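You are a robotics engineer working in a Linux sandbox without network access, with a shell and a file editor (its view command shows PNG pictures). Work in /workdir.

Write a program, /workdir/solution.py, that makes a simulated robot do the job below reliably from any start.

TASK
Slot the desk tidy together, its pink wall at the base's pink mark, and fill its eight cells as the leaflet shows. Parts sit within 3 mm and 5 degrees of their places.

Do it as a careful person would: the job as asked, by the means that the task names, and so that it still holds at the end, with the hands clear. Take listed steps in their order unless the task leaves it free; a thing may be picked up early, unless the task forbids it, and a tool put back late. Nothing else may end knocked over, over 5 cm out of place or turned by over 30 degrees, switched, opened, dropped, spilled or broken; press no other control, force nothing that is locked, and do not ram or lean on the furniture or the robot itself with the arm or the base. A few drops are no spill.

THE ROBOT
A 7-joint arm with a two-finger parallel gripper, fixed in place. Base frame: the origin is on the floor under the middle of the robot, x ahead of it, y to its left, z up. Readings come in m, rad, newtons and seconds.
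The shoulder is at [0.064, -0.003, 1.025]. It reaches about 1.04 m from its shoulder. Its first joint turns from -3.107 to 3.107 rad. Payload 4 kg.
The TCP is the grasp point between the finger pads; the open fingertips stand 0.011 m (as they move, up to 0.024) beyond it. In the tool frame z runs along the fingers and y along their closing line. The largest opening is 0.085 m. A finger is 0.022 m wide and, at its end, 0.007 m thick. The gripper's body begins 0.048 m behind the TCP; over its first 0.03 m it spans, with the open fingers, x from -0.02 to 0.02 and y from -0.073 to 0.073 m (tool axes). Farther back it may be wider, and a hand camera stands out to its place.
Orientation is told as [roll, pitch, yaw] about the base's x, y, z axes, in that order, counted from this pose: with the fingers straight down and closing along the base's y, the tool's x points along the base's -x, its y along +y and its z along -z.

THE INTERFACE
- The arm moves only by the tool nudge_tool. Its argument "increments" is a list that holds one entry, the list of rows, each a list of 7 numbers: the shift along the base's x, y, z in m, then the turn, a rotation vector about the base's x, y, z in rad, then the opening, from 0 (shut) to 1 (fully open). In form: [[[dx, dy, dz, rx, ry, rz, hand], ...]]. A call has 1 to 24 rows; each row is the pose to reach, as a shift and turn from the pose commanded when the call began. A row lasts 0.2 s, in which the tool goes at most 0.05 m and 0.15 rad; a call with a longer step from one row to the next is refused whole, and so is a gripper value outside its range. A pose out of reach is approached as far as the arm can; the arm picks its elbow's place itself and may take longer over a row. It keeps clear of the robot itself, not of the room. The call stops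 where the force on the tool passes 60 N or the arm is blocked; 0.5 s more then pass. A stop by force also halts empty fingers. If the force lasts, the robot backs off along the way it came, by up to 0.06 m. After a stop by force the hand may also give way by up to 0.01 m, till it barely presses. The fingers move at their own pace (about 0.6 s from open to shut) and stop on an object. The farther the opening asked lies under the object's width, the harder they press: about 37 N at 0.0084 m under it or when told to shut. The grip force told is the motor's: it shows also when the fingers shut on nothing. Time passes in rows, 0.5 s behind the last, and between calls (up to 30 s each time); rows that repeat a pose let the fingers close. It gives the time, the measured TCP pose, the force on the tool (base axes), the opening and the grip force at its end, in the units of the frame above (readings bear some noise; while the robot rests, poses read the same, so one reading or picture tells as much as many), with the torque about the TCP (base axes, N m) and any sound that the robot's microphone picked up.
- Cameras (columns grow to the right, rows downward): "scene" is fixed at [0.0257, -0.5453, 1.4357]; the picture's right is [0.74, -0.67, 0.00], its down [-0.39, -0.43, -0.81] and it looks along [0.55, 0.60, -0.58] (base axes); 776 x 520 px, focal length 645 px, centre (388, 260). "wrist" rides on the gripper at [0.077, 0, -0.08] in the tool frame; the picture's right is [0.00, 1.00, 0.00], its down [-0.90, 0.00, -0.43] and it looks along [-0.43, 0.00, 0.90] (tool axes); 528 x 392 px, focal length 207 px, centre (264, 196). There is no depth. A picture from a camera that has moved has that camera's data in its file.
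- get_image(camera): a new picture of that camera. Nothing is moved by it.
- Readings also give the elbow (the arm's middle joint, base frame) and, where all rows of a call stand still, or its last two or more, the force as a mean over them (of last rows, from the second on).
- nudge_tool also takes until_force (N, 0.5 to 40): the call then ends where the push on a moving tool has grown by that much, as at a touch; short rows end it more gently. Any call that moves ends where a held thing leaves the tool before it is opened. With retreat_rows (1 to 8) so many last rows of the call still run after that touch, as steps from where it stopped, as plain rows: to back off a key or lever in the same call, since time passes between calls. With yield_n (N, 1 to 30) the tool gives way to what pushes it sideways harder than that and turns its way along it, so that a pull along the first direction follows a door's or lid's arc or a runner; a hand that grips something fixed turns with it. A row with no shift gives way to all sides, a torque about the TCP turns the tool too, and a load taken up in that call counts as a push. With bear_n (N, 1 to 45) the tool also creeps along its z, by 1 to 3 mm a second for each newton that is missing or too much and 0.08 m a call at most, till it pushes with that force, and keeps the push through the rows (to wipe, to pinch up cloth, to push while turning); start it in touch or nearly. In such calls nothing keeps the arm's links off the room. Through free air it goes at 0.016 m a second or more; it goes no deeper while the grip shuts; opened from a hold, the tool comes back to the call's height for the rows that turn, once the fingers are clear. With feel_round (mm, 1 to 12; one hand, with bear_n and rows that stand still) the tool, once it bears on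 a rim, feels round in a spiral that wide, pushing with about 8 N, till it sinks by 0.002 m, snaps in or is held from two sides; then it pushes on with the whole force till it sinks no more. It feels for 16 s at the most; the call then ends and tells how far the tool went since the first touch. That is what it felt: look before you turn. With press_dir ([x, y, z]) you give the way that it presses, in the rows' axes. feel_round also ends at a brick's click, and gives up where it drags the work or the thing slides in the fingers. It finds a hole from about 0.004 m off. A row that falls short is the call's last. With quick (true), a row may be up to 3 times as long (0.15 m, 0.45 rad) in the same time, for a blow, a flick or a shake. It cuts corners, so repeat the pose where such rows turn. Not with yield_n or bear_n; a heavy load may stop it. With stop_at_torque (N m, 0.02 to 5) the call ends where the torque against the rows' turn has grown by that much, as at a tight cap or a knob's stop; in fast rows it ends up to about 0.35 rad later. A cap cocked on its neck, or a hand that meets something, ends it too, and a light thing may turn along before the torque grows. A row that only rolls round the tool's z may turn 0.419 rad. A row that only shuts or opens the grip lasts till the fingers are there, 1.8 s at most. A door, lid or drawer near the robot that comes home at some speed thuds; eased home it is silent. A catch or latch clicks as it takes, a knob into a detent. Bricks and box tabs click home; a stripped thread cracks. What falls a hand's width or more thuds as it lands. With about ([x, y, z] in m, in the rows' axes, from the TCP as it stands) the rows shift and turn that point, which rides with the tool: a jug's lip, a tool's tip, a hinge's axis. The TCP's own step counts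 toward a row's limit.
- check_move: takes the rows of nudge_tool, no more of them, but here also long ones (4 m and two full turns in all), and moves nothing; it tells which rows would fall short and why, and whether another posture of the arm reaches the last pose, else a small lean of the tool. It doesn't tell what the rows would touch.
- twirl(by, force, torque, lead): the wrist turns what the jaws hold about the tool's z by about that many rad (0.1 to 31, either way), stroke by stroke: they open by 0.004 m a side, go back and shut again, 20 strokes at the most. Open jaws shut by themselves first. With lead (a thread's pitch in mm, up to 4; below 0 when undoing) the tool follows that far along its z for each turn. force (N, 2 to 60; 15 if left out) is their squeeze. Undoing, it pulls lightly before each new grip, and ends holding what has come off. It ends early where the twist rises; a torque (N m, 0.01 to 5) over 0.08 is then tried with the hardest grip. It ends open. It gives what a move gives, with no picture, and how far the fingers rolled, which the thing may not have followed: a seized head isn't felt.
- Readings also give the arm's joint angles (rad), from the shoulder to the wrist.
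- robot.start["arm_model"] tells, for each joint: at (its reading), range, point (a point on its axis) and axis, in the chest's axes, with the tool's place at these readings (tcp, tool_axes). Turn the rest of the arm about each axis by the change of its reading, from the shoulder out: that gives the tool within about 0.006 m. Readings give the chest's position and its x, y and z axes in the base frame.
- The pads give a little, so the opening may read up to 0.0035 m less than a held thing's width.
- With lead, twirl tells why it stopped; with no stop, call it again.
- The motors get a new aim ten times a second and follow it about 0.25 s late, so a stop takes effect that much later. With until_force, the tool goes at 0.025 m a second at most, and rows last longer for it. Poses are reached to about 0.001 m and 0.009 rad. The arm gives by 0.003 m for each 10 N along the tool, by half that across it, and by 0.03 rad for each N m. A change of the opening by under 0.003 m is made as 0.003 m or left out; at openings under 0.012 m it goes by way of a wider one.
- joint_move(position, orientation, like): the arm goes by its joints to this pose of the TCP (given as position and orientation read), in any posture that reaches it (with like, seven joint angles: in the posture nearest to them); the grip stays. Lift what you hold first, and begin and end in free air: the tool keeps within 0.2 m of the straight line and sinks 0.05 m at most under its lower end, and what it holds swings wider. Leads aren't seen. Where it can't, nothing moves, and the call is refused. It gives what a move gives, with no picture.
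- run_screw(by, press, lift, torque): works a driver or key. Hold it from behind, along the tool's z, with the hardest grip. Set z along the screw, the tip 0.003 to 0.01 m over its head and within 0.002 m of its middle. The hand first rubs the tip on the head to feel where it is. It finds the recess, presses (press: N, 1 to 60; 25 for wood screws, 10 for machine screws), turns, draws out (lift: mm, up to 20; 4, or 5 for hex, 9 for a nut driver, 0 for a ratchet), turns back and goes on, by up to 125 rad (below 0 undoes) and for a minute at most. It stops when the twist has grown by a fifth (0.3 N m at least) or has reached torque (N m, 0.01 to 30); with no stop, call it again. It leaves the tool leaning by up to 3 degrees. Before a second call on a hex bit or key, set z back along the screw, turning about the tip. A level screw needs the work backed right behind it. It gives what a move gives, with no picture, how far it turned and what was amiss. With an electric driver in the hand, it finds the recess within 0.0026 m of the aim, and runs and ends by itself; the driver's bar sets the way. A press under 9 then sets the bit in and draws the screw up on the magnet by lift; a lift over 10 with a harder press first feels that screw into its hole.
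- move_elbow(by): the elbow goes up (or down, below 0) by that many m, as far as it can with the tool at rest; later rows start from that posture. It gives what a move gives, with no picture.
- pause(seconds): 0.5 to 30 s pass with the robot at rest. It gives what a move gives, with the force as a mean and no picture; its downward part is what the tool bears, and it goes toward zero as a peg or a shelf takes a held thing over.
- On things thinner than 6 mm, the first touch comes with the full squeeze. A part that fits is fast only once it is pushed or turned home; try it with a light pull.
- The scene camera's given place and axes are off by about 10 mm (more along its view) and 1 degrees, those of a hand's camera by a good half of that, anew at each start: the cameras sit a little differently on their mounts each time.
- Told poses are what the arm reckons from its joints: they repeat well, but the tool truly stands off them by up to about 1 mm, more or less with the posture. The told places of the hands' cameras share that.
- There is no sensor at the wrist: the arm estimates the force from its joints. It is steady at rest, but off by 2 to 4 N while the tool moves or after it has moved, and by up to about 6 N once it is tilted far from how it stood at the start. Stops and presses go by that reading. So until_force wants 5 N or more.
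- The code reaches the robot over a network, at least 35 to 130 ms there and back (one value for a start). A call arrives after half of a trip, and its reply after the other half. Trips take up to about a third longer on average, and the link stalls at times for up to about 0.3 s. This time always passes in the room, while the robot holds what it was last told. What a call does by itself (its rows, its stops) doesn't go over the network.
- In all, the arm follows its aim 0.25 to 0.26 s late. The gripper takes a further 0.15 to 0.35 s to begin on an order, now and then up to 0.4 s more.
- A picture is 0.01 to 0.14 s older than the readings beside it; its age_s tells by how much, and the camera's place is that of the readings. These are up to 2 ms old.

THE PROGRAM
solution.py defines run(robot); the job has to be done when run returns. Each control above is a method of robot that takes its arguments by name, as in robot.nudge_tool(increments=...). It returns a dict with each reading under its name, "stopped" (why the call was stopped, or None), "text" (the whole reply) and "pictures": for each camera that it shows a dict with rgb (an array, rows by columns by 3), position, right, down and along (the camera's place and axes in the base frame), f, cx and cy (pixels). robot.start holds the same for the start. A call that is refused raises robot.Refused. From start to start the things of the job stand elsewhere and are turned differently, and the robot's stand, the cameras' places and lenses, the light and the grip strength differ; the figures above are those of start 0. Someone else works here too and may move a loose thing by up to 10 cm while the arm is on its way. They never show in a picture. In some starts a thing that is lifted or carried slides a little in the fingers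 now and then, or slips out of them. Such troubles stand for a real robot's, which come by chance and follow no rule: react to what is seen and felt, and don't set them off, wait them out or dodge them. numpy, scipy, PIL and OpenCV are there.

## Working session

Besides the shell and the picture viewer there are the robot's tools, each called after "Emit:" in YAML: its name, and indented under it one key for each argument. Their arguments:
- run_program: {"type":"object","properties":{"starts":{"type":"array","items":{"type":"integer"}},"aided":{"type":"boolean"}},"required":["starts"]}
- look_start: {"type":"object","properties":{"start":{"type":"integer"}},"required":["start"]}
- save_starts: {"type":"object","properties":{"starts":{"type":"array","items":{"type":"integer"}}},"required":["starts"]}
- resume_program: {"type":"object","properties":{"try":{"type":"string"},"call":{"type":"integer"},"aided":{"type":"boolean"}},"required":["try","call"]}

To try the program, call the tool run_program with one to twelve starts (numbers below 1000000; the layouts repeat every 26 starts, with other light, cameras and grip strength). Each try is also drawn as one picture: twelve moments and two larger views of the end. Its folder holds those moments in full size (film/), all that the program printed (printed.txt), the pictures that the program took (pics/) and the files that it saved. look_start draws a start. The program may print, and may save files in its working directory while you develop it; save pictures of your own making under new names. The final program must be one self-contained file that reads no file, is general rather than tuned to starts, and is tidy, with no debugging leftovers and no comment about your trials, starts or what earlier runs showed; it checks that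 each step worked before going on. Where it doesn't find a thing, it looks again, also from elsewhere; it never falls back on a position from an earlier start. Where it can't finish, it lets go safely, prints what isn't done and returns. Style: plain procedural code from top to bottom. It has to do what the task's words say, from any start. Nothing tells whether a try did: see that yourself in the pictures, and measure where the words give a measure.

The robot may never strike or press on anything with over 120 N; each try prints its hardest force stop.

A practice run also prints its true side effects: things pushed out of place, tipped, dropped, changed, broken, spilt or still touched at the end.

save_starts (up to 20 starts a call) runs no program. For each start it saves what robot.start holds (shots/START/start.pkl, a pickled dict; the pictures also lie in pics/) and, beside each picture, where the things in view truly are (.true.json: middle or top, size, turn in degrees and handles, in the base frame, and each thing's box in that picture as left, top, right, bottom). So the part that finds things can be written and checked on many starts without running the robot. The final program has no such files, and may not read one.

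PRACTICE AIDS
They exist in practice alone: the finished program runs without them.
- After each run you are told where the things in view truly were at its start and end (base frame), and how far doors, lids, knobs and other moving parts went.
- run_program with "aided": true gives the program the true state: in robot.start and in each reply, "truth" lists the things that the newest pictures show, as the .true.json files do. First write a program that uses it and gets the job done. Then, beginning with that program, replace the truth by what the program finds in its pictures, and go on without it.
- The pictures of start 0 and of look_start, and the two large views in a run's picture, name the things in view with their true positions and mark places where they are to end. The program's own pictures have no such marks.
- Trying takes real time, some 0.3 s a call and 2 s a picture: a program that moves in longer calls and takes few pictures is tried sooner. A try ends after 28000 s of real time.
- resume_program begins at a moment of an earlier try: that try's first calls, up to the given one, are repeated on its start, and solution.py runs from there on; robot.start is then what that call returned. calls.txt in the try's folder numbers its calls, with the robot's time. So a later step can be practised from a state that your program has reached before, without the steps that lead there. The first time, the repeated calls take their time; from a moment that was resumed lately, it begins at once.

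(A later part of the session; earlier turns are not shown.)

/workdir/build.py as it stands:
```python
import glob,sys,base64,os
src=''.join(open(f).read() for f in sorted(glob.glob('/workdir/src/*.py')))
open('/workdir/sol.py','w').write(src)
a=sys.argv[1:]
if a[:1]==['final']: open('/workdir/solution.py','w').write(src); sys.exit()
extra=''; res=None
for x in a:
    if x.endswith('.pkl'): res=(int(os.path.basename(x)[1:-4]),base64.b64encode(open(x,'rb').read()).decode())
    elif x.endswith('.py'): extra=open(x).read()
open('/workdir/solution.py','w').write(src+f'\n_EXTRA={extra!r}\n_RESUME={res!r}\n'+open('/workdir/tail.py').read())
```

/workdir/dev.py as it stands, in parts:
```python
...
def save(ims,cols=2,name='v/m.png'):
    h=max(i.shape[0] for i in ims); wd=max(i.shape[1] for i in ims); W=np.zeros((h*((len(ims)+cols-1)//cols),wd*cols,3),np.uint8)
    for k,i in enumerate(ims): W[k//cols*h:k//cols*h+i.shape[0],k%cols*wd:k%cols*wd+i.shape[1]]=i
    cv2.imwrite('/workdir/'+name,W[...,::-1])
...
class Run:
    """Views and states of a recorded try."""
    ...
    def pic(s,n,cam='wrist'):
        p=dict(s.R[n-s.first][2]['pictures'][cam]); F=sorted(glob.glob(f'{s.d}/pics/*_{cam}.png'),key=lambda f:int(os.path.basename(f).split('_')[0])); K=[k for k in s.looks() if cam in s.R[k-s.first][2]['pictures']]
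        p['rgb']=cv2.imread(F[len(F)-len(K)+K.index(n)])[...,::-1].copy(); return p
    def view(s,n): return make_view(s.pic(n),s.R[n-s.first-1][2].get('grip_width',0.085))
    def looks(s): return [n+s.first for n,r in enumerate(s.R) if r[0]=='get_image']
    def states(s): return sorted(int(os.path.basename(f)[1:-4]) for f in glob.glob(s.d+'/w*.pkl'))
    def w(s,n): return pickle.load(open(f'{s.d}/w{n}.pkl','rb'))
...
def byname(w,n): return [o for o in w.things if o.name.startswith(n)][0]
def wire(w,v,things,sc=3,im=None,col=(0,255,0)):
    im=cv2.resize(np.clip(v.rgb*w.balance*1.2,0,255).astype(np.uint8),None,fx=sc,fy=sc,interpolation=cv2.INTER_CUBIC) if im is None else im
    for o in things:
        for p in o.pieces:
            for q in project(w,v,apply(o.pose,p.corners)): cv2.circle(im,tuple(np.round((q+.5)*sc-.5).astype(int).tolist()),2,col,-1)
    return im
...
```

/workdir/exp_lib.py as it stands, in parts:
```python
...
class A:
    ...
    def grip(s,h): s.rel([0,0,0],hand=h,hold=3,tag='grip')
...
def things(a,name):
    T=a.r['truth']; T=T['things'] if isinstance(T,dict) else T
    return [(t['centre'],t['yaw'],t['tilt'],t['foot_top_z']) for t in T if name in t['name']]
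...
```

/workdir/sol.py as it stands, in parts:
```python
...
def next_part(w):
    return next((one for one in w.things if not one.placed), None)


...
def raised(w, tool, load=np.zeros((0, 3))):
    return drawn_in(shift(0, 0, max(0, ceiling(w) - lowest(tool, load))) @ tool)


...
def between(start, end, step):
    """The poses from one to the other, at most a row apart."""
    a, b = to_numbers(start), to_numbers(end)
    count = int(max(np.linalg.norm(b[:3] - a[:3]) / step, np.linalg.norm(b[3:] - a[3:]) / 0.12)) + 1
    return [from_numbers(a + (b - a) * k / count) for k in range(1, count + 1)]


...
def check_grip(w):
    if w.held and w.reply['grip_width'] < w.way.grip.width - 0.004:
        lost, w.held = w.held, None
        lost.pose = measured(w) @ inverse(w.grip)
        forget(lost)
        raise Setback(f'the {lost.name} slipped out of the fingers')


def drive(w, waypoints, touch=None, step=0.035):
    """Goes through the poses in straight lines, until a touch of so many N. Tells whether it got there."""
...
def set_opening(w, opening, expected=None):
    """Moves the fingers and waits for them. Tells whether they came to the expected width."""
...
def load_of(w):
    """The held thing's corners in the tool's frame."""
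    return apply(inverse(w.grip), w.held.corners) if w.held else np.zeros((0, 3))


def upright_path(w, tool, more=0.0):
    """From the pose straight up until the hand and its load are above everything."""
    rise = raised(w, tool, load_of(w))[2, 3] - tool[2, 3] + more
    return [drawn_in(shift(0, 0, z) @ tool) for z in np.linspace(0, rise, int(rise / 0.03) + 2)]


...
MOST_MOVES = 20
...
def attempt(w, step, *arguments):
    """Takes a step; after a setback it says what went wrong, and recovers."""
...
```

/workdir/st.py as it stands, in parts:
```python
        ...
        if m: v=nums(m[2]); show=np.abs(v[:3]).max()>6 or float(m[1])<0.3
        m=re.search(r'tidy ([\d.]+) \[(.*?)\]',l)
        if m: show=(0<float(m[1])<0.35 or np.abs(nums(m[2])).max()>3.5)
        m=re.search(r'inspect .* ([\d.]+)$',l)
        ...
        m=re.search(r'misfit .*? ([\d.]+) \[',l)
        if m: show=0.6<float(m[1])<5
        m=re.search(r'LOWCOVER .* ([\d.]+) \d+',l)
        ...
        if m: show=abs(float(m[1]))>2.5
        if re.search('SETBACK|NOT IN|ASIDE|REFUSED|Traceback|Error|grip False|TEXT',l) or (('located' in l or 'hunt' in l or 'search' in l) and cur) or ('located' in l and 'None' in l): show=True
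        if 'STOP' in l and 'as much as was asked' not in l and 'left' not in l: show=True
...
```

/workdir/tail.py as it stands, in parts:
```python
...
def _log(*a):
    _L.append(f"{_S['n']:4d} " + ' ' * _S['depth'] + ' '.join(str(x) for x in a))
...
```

```bash
cd /workdir && cat > x_drop.py <<'E'
# practice only: lets go of each part once on its way, to exercise the recovery
KINDS=('long','cross'); LAST=9
_pick0=pick; _dropped=set(); _rng=[None]
def pick(w,one,way):
    _pick0(w,one,way)
    if _rng[0] is None: _rng[0]=np.random.default_rng(int(w.reply['clock']*1000))
    R=_rng[0]
    if one.kind in KINDS and one.name not in _dropped and R.random()<0.7:
        _dropped.add(one.name)
        goal=way.goal@w.grip; up=upright_path(w,w.aim); down=upright_path(w,goal)[::-1]
        path=[p for a,b in zip(up,up[1:]) for p in between(a,b,0.02)]+[raised(w,p,load_of(w)) for p in between(up[-1],down[0],0.02)]
        k=R.integers(2,len(path)); drive(w,path[:k+1]); _log('LETGO',one.name,k,len(path))
        set_opening(w,way.grip.width+0.012); set_opening(w,0,0.0001); check_grip(w)
def work(w):
    while not w.held:
        one=next_part(w)
        if not one or one is w.base or one.moves>=MOST_MOVES or (LAST<17 and one is w.things[LAST]): return
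        attempt(w,advance,one)
E
python build.py x_drop.py; rm -rf src_v3; cp -r src src_v3; sed -i "s/SETBACK|NOT IN/SETBACK|LETGO|NOT IN/" st.py; sed -i "s/if m: show=(0<float(m\[1\])<0.35 or np.abs(nums(m\[2\])).max()>3.5)/if m: show=False/; s/m=re.search(r'tidy (/m=re.search(r'refind \\\\[(.*?)\\\\]',l)\n        if m: show=np.abs(nums(m[1])).max()>3\n        m=re.search(r'tidy (/" st.py; sed -i "s/if m: show=0.6<float(m\[1\])<5/if m: show=0.6<float(m[1])<5 and not (3<float(m[1]) and 'cross' in l)/" st.py
```

```text
(no output)
```

Emit:
run_program:
  starts: [40,41,42]
  aided: true

```text
start 40: the program ran to its end; ended at 595 s after 327 calls; force stops 0; side effects: none; picture: runs/024_start40/film.png
truly, at the start (base frame, m): long pink wall middle [0.61, 0.345, 0.77], turned -90.0 degrees; long yellow wall middle [0.66, 0.345, 0.776], turned -90.0 degrees; long teal wall middle [0.71, 0.345, 0.782], turned -90.0 degrees; white cross wall middle [0.66, -0.125, 0.779], turned -90.0 degrees; white cross wall middle [0.66, -0.175, 0.779], turned -90.0 degrees; white cross wall middle [0.66, -0.225, 0.779], turned -90.0 degrees; white cross wall middle [0.66, -0.275, 0.779], turned -90.0 degrees; white cross wall middle [0.66, -0.325, 0.779], turned -90.0 degrees; green glue bottle middle [0.4, -0.288, 0.797], turned 180.0 degrees; orange crayon box middle [0.364, 0.261, 0.758], turned -32.0 degrees; purple glitter tube middle [0.441, 0.314, 0.796], turned -20.0 degrees; blue chalk box middle [0.441, -0.355, 0.793], turned 41.0 degrees; red poster paint pot middle [0.395, -0.211, 0.776], turned 19.0 degrees; black clip box middle [0.561, -0.156, 0.782], turned -79.0 degrees; yellow poster paint pot middle [0.489, 0.42, 0.782], turned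 -81.0 degrees; teal glue stick middle [0.525, 0.279, 0.787], turned 44.0 degrees
truly, at the end (base frame, m): long pink wall middle [0.534, 0.06, 0.776], turned -90.0 degrees; long yellow wall middle [0.582, 0.06, 0.782], turned -90.0 degrees; long teal wall middle [0.63, 0.06, 0.788], turned -90.0 degrees; white cross wall middle [0.582, 0.06, 0.794], turned -90.0 degrees; white cross wall middle [0.582, 0.156, 0.794], turned -90.0 degrees; white cross wall middle [0.583, -0.036, 0.794], turned -90.0 degrees; white cross wall middle [0.582, 0.108, 0.794], turned -90.0 degrees; white cross wall middle [0.582, 0.012, 0.794], turned -90.0 degrees; green glue bottle middle [0.4, -0.288, 0.797], turned 180.0 degrees; orange crayon box middle [0.364, 0.261, 0.758], turned -32.0 degrees; purple glitter tube middle [0.441, 0.314, 0.796], turned -20.0 degrees; blue chalk box middle [0.441, -0.355, 0.793], turned 41.0 degrees; red poster paint pot middle [0.395, -0.211, 0.776], turned 19.0 degrees; black clip box middle [0.561, -0.156, 0.782], turned -79.0 degrees; yellow poster paint pot middle [0.489, 0.42, 0.782], turned -81.0 degrees; teal glue stick middle [0.525, 0.279, 0.787], turned 44.0 degrees
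Setback: the pink wall slipped out of the fingers.
Setback: the teal wall slipped out of the fingers.
Setback: the cross wall 1 slipped out of the fingers.
Setback: the cross wall 2 slipped out of the fingers.
Setback: the cross wall 5 slipped out of the fingers.
Not in place: green bottle, orange box, purple tube, blue box, black box, red pot, yellow pot, teal stick.

start 41: the program ran to its end; ended at 481 s after 248 calls; force stops 0; side effects: none; picture: runs/024_start41/film.png
truly, at the start (base frame, m): long pink wall middle [0.61, 0.445, 0.77], turned -90.0 degrees; long yellow wall middle [0.66, 0.445, 0.776], turned -90.0 degrees; long teal wall middle [0.71, 0.445, 0.782], turned -90.0 degrees; white cross wall middle [0.66, -0.025, 0.779], turned -90.0 degrees; white cross wall middle [0.66, -0.075, 0.779], turned -90.0 degrees; white cross wall middle [0.66, -0.125, 0.779], turned -90.0 degrees; white cross wall middle [0.66, -0.175, 0.779], turned -90.0 degrees; white cross wall middle [0.66, -0.225, 0.779], turned -90.0 degrees; green glue bottle middle [0.335, 0.041, 0.758], turned -91.0 degrees; orange crayon box middle [0.561, 0.464, 0.796], turned 155.0 degrees; purple glitter tube middle [0.433, 0.505, 0.796], turned -36.0 degrees; blue chalk box middle [0.448, -0.234, 0.793], turned -76.0 degrees; red poster paint pot middle [0.433, -0.158, 0.782], turned 26.0 degrees; black clip box middle [0.454, -0.019, 0.782], turned 43.0 degrees; yellow poster paint pot middle [0.451, 0.389, 0.782], turned -170.0 degrees; teal glue stick middle [0.534, 0.34, 0.787], turned 134.0 degrees
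truly, at the end (base frame, m): long pink wall middle [0.537, 0.16, 0.776], turned -90.0 degrees; long yellow wall middle [0.585, 0.16, 0.782], turned -90.0 degrees; long teal wall middle [0.697, 0.238, 0.749], turned -89.0 degrees; white cross wall middle [0.66, -0.025, 0.779], turned -90.0 degrees; white cross wall middle [0.66, -0.075, 0.779], turned -90.0 degrees; white cross wall middle [0.66, -0.125, 0.779], turned -90.0 degrees; white cross wall middle [0.66, -0.175, 0.779], turned -90.0 degrees; white cross wall middle [0.66, -0.225, 0.779], turned -90.0 degrees; green glue bottle middle [0.335, 0.041, 0.758], turned -91.0 degrees; orange crayon box middle [0.561, 0.464, 0.796], turned 155.0 degrees; purple glitter tube middle [0.433, 0.505, 0.796], turned -36.0 degrees; blue chalk box middle [0.448, -0.234, 0.793], turned -76.0 degrees; red poster paint pot middle [0.433, -0.158, 0.782], turned 26.0 degrees; black clip box middle [0.454, -0.019, 0.782], turned 43.0 degrees; yellow poster paint pot middle [0.451, 0.389, 0.782], turned -170.0 degrees; teal glue stick middle [0.534, 0.34, 0.787], turned 134.0 degrees
Setback: the pink wall slipped out of the fingers.
Setback: the yellow wall slipped out of the fingers.
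Setback: the teal wall slipped out of the fingers.
Setback: there is no room to take the teal wall.
Setback: there is no room to take the teal wall.
Setback: there is no room to take the teal wall.
Setback: there is no room to take the teal wall.
Setback: there is no room to take the teal wall.
Setback: there is no room to take the teal wall.
Setback: there is no room to take the teal wall.
Setback: there is no room to take the teal wall.
Setback: there is no room to take the teal wall.
Setback: there is no room to take the teal wall.
Setback: there is no room to take the teal wall.
Setback: there is no room to take the teal wall.
Setback: there is no room to take the teal wall.
Setback: there is no room to take the teal wall.
Not in place: teal wall, cross wall 1, cross wall 2, cross wall 3, cross wall 4, cross wall 5, green bottle, orange box, purple tube, blue box, black box, red pot, yellow pot, teal stick.

start 42: the program ran to its end; ended at 622 s after 363 calls; force stops 0; side effects: none; picture: runs/024_start42/film.png
truly, at the start (base frame, m): long pink wall middle [0.61, 0.395, 0.77], turned -90.0 degrees; long yellow wall middle [0.66, 0.395, 0.776], turned -90.0 degrees; long teal wall middle [0.71, 0.395, 0.782], turned -90.0 degrees; white cross wall middle [0.66, -0.075, 0.779], turned -90.0 degrees; white cross wall middle [0.66, -0.125, 0.779], turned -90.0 degrees; white cross wall middle [0.66, -0.175, 0.779], turned -90.0 degrees; white cross wall middle [0.66, -0.225, 0.779], turned -90.0 degrees; white cross wall middle [0.66, -0.275, 0.779], turned -90.0 degrees; green glue bottle middle [0.436, 0.001, 0.803], turned -21.0 degrees; orange crayon box middle [0.378, 0.395, 0.79], turned 81.0 degrees; purple glitter tube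 middle [0.486, 0.423, 0.796], turned 92.0 degrees; blue chalk box middle [0.438, -0.277, 0.793], turned -108.0 degrees; red poster paint pot middle [0.456, -0.164, 0.782], turned 32.0 degrees; black clip box middle [0.4, -0.087, 0.779], turned -15.0 degrees; yellow poster paint pot middle [0.506, 0.316, 0.782], turned 27.0 degrees; teal glue stick middle [0.373, 0.291, 0.781], turned 5.0 degrees
truly, at the end (base frame, m): long pink wall middle [0.534, 0.11, 0.776], turned -90.0 degrees; long yellow wall middle [0.582, 0.11, 0.782], turned -90.0 degrees; long teal wall middle [0.63, 0.11, 0.788], turned -90.0 degrees; white cross wall middle [0.582, 0.11, 0.794], turned -90.0 degrees; white cross wall middle [0.582, 0.206, 0.794], turned -90.0 degrees; white cross wall middle [0.583, 0.014, 0.794], turned -90.0 degrees; white cross wall middle [0.582, 0.158, 0.794], turned -90.0 degrees; white cross wall middle [0.582, 0.062, 0.794], turned -90.0 degrees; green glue bottle middle [0.436, 0.001, 0.803], turned -21.0 degrees; orange crayon box middle [0.378, 0.395, 0.79], turned 81.0 degrees; purple glitter tube middle [0.486, 0.423, 0.796], turned 92.0 degrees; blue chalk box middle [0.438, -0.277, 0.793], turned -108.0 degrees; red poster paint pot middle [0.456, -0.164, 0.782], turned 32.0 degrees; black clip box middle [0.4, -0.087, 0.779], turned -15.0 degrees; yellow poster paint pot middle [0.506, 0.316, 0.782], turned 27.0 degrees; teal glue stick middle [0.373, 0.291, 0.781], turned 5.0 degrees
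Setback: the cross wall 1 is not where it was.
Setback: the cross wall 1 is not where it was.
Setback: the cross wall 1 is not where it was.
Setback: the cross wall 1 slipped out of the fingers.
Setback: the cross wall 2 slipped out of the fingers.
Setback: the cross wall 3 slipped out of the fingers.
Setback: the cross wall 5 slipped out of the fingers.
Not in place: green bottle, orange box, purple tube, blue box, black box, red pot, yellow pot, teal stick.
```

```bash
cd /workdir; for d in runs/024*; do echo "## $d"; grep -a "LETGO\|SETBACK\|located\| pick \|NOT IN\|grip False\|Trace" $d/log.txt | sed 's/  */ /g' | awk '$1>25' | cut -c1-135 | awk '{k=$0; sub(/^ *[0-9]+/,"",k); if(k!=p)print; p=k}' | grep -av "slipped" | head -42; done
```

```text
## runs/024_start40
 33 LETGO pink wall 18 25
 48 located pink wall [565.1 176.3 771.2] err[-0.9 -0.7 -7.8] tilt 0.2/6 yaw 89.4/-90.0
 48 pick pink wall at [565.2 176.2 755.7] grip [ 0. 0. 37.5] lean 0 spin 89 open 0.026 seat
 71 pick yellow wall at [659.6 345.4 754.8] grip [ 0. 0. 49.5] lean 0 spin 90 open 0.026 seat
 94 pick teal wall at [709.5 345.3 754.7] grip [ 0. 0. 60.] lean 30 spin 90 open 0.026 seat
 102 LETGO teal wall 13 25
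 117 located teal wall [688.5 269.9 782.1] err[-0.5 -0.1 0.1] tilt 0.2/0 yaw 90.3/-90.0
 117 pick teal wall at [688.4 269.9 754.6] grip [ 0. 0. 61.5] lean 0 spin 90 open 0.026 seat
 140 pick cross wall 1 at [ 660.3 -124.1 745.9] grip [ 5.5 0. 60. ] lean 0 spin 0 open 0.026 seat
 148 LETGO cross wall 1 16 21
 163 located cross wall 1 [586.6 -8.3 849.3] err[-0.4 -0.3 0.3] tilt 12.7/13 yaw -1.6/-91.0
 163 pick cross wall 1 at [593.9 -8.4 816.6] grip [ 5.5 0. 60. ] lean 0 spin -2 open 0.026 seat
 186 pick cross wall 2 at [ 660.2 -174.4 746.2] grip [ 5.5 0. 60. ] lean 0 spin 0 open 0.026 seat
 194 LETGO cross wall 2 12 28
 209 located cross wall 2 [ 647.5 -119.1 795.6] err[-0.5 -0.1 0.6] tilt 0.1/0 yaw 0.2/-90.0
 209 pick cross wall 2 at [ 647.5 -119.2 762.1] grip [ 5.5 0. 60. ] lean 0 spin 0 open 0.026 seat
 232 pick cross wall 3 at [ 660.4 -224.4 745.9] grip [ 5.5 0. 60. ] lean 0 spin 0 open 0.026 seat
 255 pick cross wall 4 at [ 660.1 -274.4 745.9] grip [ 5.5 0. 60. ] lean 0 spin 0 open 0.026 seat
 278 pick cross wall 5 at [ 660.2 -324.4 746.1] grip [ 5.5 0. 60. ] lean 0 spin 0 open 0.026 seat
 286 LETGO cross wall 5 12 28
 301 located cross wall 5 [ 646.9 -268.4 796. ] err[-0.1 0.6 1. ] tilt 0.2/0 yaw 0.3/-90.0
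 301 pick cross wall 5 at [ 646.9 -268.5 762.5] grip [ 5.5 0. 60. ] lean 0 spin 0 open 0.026 seat
## runs/024_start41
 33 LETGO pink wall 10 29
 48 located pink wall [610.5 444.9 770.7] err[ 0.5 0.9 -0.3] tilt 0.4/2 yaw 90.0/-90.0
 48 pick pink wall at [610.4 444.9 755.2] grip [-24. 0. 44.8] lean 15 spin 90 open 0.026 seat
 71 pick yellow wall at [660.5 446.6 754.7] grip [ 0. 0. 56.8] lean 15 spin 90 open 0.026 seat
 79 LETGO yellow wall 18 25
 94 located yellow wall [613.8 276.7 777.1] err[-0.2 0.7 -7.9] tilt 0.3/6 yaw 90.0/-90.0
 94 pick yellow wall at [613.7 276.7 755.6] grip [ 0. 0. 49.5] lean 0 spin 90 open 0.026 seat
 117 pick yellow wall at [586.7 158.2 769.6] grip [ 0. 0. 49.5] lean 0 spin 91 open 0.026 seat
 140 pick teal wall at [710.6 446.2 754.6] grip [ 0. 0. 59.5] lean 40 spin 90 open 0.026 seat
 148 LETGO teal wall 20 25
 163 located teal wall [697.1 238. 749.4] err[ 0.1 -0. 0.4] tilt 89.9/90 yaw 91.5/-89.0
 163 SETBACK there is no room to take the teal wall
 179 located teal wall [697.1 238.1 749.4] err[0.1 0.1 0.4] tilt 90.0/90 yaw -88.5/-89.0
 179 SETBACK there is no room to take the teal wall
 201 located teal wall [697.1 238. 749.5] err[0.1 0. 0.5] tilt 90.0/90 yaw -88.5/-89.0
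 201 SETBACK there is no room to take the teal wall
 223 located teal wall [697.2 238.1 749.6] err[0.2 0.1 0.6] tilt 89.9/90 yaw -88.5/-89.0
 223 SETBACK there is no room to take the teal wall
 245 located teal wall [697.1 238.2 749.6] err[0.1 0.2 0.6] tilt 90.0/90 yaw 91.5/-89.0
## runs/024_start42
 28 SETBACK the cross wall 1 is not where it was
 41 located cross wall 1 [659.8 -74.6 780. ] err[-0.2 0.4 1. ] tilt 0.1/0 yaw -0.0/-90.0
 41 pick pink wall at [609.8 395.3 755.5] grip [ 0. 0. 45.5] lean 0 spin 90 open 0.026 seat
 44 SETBACK the cross wall 1 is not where it was
 57 located cross wall 1 [659.8 -74.6 779.9] err[-0.2 0.4 0.9] tilt 0.1/0 yaw 0.0/-90.0
 68 located pink wall [609.5 395.5 771.1] err[-0.5 0.5 1.1] tilt 0.2/0 yaw 90.0/-90.0
 68 pick pink wall at [609.4 395.5 755.6] grip [ 0. 0. 45.5] lean 0 spin 90 open 0.026 seat
 71 SETBACK the cross wall 1 is not where it was
 84 located cross wall 1 [659.7 -74.6 779.8] err[-0.3 0.4 0.8] tilt 0.0/0 yaw 0.0/-90.0
 84 pick pink wall at [609.4 395.4 755.7] grip [ 0. 0. 45.5] lean 0 spin 90 open 0.026 seat
 107 pick yellow wall at [659.6 395.2 755.4] grip [ 0. 0. 56.8] lean 15 spin 90 open 0.026 seat
 130 pick teal wall at [709.6 395.5 755.4] grip [ 0. 0. 60.] lean 30 spin 90 open 0.026 seat
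 153 pick cross wall 1 at [659.7 -74.6 746.3] grip [ 5.5 0. 60. ] lean 0 spin 0 open 0.026 seat
 161 LETGO cross wall 1 5 21
 176 located cross wall 1 [659.4 -74.7 780.4] err[-0.6 0.3 1.4] tilt 0.0/0 yaw 0.0/-90.0
 176 pick cross wall 1 at [659.4 -74.7 746.9] grip [ 5.5 0. 60. ] lean 0 spin 0 open 0.026 seat
 199 pick cross wall 2 at [ 659.9 -124.7 747. ] grip [ 5.5 0. 60. ] lean 0 spin 0 open 0.026 seat
 207 LETGO cross wall 2 7 28
 222 located cross wall 2 [ 659.7 -124.8 780.3] err[-0.3 0.2 1.3] tilt 0.1/0 yaw -0.1/-90.0
 222 pick cross wall 2 at [ 659.7 -124.8 746.8] grip [ 5.5 0. 60. ] lean 0 spin 0 open 0.026 seat
 245 pick cross wall 3 at [ 659.6 -174.6 746.3] grip [ 5.5 0. 60. ] lean 0 spin 0 open 0.026 seat
 253 LETGO cross wall 3 7 21
 268 located cross wall 3 [ 659.1 -174.1 780.1] err[ 0.1 -0.1 1.1] tilt 0.1/0 yaw 0.0/-90.0
 268 pick cross wall 3 at [ 659.1 -174.1 746.6] grip [ 5.5 0. 60. ] lean 0 spin 0 open 0.026 seat
 291 pick cross wall 4 at [ 659.8 -224.5 746.2] grip [ 5.5 0. 60. ] lean 0 spin 0 open 0.026 seat
 314 pick cross wall 5 at [ 659.8 -274.6 746.5] grip [ 5.5 0. 60. ] lean 0 spin 0 open 0.026 seat
 322 LETGO cross wall 5 21 28
 337 located cross wall 5 [608.2 -49.8 780.5] err[0.2 0.2 1.5] tilt 0.1/0 yaw -0.2/-90.0
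 337 pick cross wall 5 at [608.2 -49.8 747. ] grip [ 5.5 0. 60. ] lean 0 spin 0 open 0.026 seat
```

```bash
cd /workdir && grep -a "LOWCOVER" runs/024*/log.txt | cut -c1-100 | head -12; grep -a "search pink\|search yellow\|hunt" runs/024*/log.txt | cut -c1-140;  sed -n '/^  94/,/^ 118/p' runs/024_start41/log.txt | grep -a "loose\|held\|insert\|NOT\|misfit" | cut -c1-150; cat > r8.py <<'E'
from dev import *
r=Run('runs/024_start42'); w=r.w(r.states()[0]); v=r.view(28); one=byname(w,'cross wall 1')
r2=Run('runs/024_start41'); 
save([wire(w,v,[one],sc=2), cv2.resize(r2.pic([n for n in r2.looks() if n<163][-2])['rgb'],None,fx=2,fy=2)],2)
E
python r8.py
```

```text
runs/024_start40/log.txt:  48   LOWCOVER cross wall 1 0.34 2506
runs/024_start42/log.txt:  28   LOWCOVER cross wall 1 0.07 443
runs/024_start42/log.txt:  41   LOWCOVER pink wall 0.28 311
runs/024_start42/log.txt:  44   LOWCOVER cross wall 1 0.1 485
runs/024_start42/log.txt:  68   LOWCOVER cross wall 1 0.29 721
runs/024_start42/log.txt:  71   LOWCOVER cross wall 1 0.07 491
runs/024_start40/log.txt:  25  search pink wall [0.65, 0.64, 0.26, 0.13]
runs/024_start40/log.txt:  25  search yellow wall [0.46, 0.45, 0.28, 0.19]
runs/024_start40/log.txt:  25  search yellow pot [0.53, 0.1, 0.1, 0.09, 0.05, 0.04, 0.04, 0.04]
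runs/024_start40/log.txt:  48    search pink wall [0.48, 0.47, 0.21, 0.04, 0.0]
runs/024_start40/log.txt: 163    hunt cross wall 1 [0.77, 0.77, 0.76, 0.76]
runs/024_start40/log.txt: 209    hunt cross wall 2 [0.86, 0.86, 0.86, 0.47]
runs/024_start40/log.txt: 301    hunt cross wall 5 [0.74, 0.74, 0.74, 0.24]
runs/024_start41/log.txt:  25  search pink wall [0.64, 0.64, 0.26, 0.13]
runs/024_start41/log.txt:  25  search yellow wall [0.55, 0.52, 0.15, 0.09]
runs/024_start41/log.txt:  25  search yellow pot [0.44, 0.1, 0.06, 0.03, 0.03, 0.02, 0.02, 0.02]
runs/024_start41/log.txt:  48    search pink wall [0.62, 0.25, 0.13, 0.11, 0.0]
runs/024_start41/log.txt:  94    search yellow wall [0.45, 0.44, 0.33, 0.23, 0.0]
runs/024_start41/log.txt: 163    hunt teal wall [0.82, 0.82, 0.82, 0.82]
runs/024_start41/log.txt: 179    hunt teal wall [0.78, 0.78, 0.78, 0.23]
runs/024_start41/log.txt: 201    hunt teal wall [0.79, 0.79, 0.79, 0.79]
runs/024_start41/log.txt: 223    hunt teal wall [0.78, 0.78, 0.78, 0.17]
runs/024_start41/log.txt: 245    hunt teal wall [0.78, 0.78, 0.78, 0.78]
runs/024_start42/log.txt:  25  search pink wall [0.64, 0.59, 0.21, 0.17]
runs/024_start42/log.txt:  25  search yellow wall [0.61, 0.61, 0.23, 0.19]
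runs/024_start42/log.txt:  25  search yellow pot [0.48, 0.13, 0.07, 0.04, 0.03, 0.03, 0.03, 0.02]
runs/024_start42/log.txt:  68    search pink wall [0.74, 0.73, 0.22, 0.14, 0.0]
  94  misfit yellow wall 39.7 [115.7 -27.9  -5.2   0.3  -0.   -0.3] err[-0.2  0.7 -7.9] tilt 0.3/6 yaw 90.0/-90.0
  97   loose yellow wall 0.59 [ 1.6  0.1  0.  -0.3  0.  -0.3] err[-0.4  2.2 -7.9] tilt 0.0/6 yaw 89.7/-90.0
  99   loose yellow wall 0.42 [-0.2  0.3  0.1 -0.   0.  -0.1] err[-0.7  2.1 -7.8] tilt 0.0/6 yaw 89.5/-90.0
 103   held 0.33 [-0.3 -0.   0.3 -0.   0.  -0. ] err[ 2.4  1.6 -7.1] tilt 15.9/17 yaw 90.1/-91.0
 105   held 0.37 [ 0.2  0.  -0.3  0.  -0.3  0. ] err[ 2.2  1.8 -7.1] tilt 15.9/17 yaw 90.2/-91.0
 107   held 0.37 [ 0. -0.  0.  0.  0. -0.] err[ 2.9  1.8 -8. ] tilt 16.1/17 yaw 90.2/-92.0
 111  insert 1.0
 117  misfit yellow wall 0.4 [-0.4 -1.   1.   0.  -0.5  0.2] err[ 1.2  2.4 -7.7] tilt 0.5/0 yaw 90.4/-90.0
 117  misfit yellow wall 1.98 [-2.7 -0.4  8.8 -0.  -0.1  0.4] err[0.7 0.1 0.1] tilt 0.1/0 yaw 90.5/-90.0
 120   loose yellow wall 0.76 [ 0.3 -0.1  0.3  0.   0.2 -0. ] err[0.8 0.5 0.4] tilt 0.1/0 yaw 90.5/-90.0
 122   loose yellow wall 0.69 [-0.2 -0.2  0.2 -0.   0.  -0. ] err[1.  0.3 0.6] tilt 0.1/0 yaw 90.5/-90.0
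 126   held 0.51 [ 0.3  0.   0.3 -0.   0.   0. ] err[0.2 0.8 0.2] tilt 15.9/16 yaw 90.1/-90.0
 128   held 0.51 [ 0.2 -0.   0.  -0.  -0.2  0. ] err[ 0.8  0.9 -0.1] tilt 15.8/16 yaw 90.2/-90.0
 130   held 0.5 [ 0.  0.  0.  0. -0.  0.] err[0.7 0.5 1.1] tilt 16.1/16 yaw 90.1/-90.0
 134  insert 0.7
 140  misfit yellow wall 0.23 [-0.2 -0.5  0.7  0.1 -0.   0.1] err[0.5 0.7 1. ] tilt 0.1/0 yaw 90.3/-90.0
 140  misfit yellow wall 0.22 [-0.7 -0.   0.3  0.2  0.1  0.1] err[0.1 0.2 0.6] tilt 0.2/0 yaw 90.3/-90.0
 143   loose teal wall 0.73 [ 0.4 -0.1  0.   0.2  0.  -0.1] err[0.6 1.6 0.1] tilt 0.0/0 yaw 90.0/-90.0
 145   loose teal wall 0.67 [-0.1  0.4  0.1 -0.  -0.   0. ] err[0.2 1.5 0.3] tilt 0.0/0 yaw 90.0/-90.0
 163  misfit teal wall 34.31 [ 77.1 -64.  -39.   89.9   0.9   1. ] err[ 0.1 -0.   0.4] tilt 89.9/90 yaw 91.5/-89.0
 163  misfit teal wall 34.31 [ 77.1 -64.  -39.   89.9   0.9   1. ] err[ 0.1 -0.   0.4] tilt 89.9/90 yaw 91.5/-89.0
 166  misfit teal wall 34.21 [ 76.7 -64.1 -39.   89.9   1.    1.1] err[ 0.1 -0.   0.4] tilt 89.9/90 yaw 91.5/-89.0
 179  misfit teal wall 34.35 [-77.2  64.2 -39.  -90.   -1.    0.9] err[0.1 0.1 0.4] tilt 90.0/90 yaw -88.5/-89.0
 179  misfit teal wall 34.35 [-77.2  64.2 -39.  -90.   -1.    0.9] err[0.1 0.1 0.4] tilt 90.0/90 yaw -88.5/-89.0
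 182  misfit teal wall 34.2 [-76.7  64.  -39.  -90.   -0.9   0.8] err[0.1 0.1 0.4] tilt 90.0/90 yaw -88.5/-89.0
 185  misfit teal wall 34.29 [-76.9  64.2 -39.  -90.   -0.9   0.8] err[0.1 0.1 0.4] tilt 90.0/90 yaw -88.5/-89.0
 188  misfit teal wall 34.21 [-76.9  63.8 -39.  -90.   -1.    0.9] err[0.1 0.1 0.4] tilt 90.0/90 yaw -88.5/-89.0
 201  misfit teal wall 34.37 [-77.2  64.2 -38.9 -90.   -1.    0.9] err[0.1 0.  0.5] tilt 90.0/90 yaw -88.5/-89.0
 201  misfit teal wall 34.37 [-77.2  64.2 -38.9 -90.   -1.    0.9] err[0.1 0.  0.5] tilt 90.0/90 yaw -88.5/-89.0
 204  misfit teal wall 34.23 [-76.7  64.2 -38.9 -90.   -1.    0.9] err[0.1 0.  0.5] tilt 90.0/90 yaw -88.5/-89.0
 207  misfit teal wall 34.21 [-76.8  64.  -38.9 -90.   -1.    0.9] err[0.1 0.  0.5] tilt 90.0/90 yaw -88.5/-89.0
 210  misfit teal wall 34.12 [-76.6  63.8 -38.9 -90.   -1.    0.9] err[0.1 0.  0.5] tilt 90.0/90 yaw -88.5/-89.0
 223  misfit teal wall 34.35 [-77.2  64.2 -38.8 -89.9  -1.    0.9] err[0.2 0.1 0.6] tilt 89.9/90 yaw -88.5/-89.0
 223  misfit teal wall 34.35 [-77.2  64.2 -38.8 -89.9  -1.    0.9] err[0.2 0.1 0.6] tilt 89.9/90 yaw -88.5/-89.0
 226  misfit teal wall 34.37 [-77.2  64.3 -38.8 -89.9  -1.    0.9] err[0.2 0.1 0.6] tilt 89.9/90 yaw -88.5/-89.0
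 229  misfit teal wall 34.29 [-76.9  64.3 -38.8 -89.9  -1.    0.9] err[0.2 0.1 0.6] tilt 89.9/90 yaw -88.5/-89.0
 232  misfit teal wall 34.26 [-76.9  64.1 -38.8 -89.9  -1.    0.9] err[0.2 0.1 0.6] tilt 89.9/90 yaw -88.5/-89.0
 245  misfit teal wall 34.31 [ 77.1 -64.1 -38.8  90.    1.1   0.8] err[0.1 0.2 0.6] tilt 90.0/90 yaw 91.5/-89.0
```

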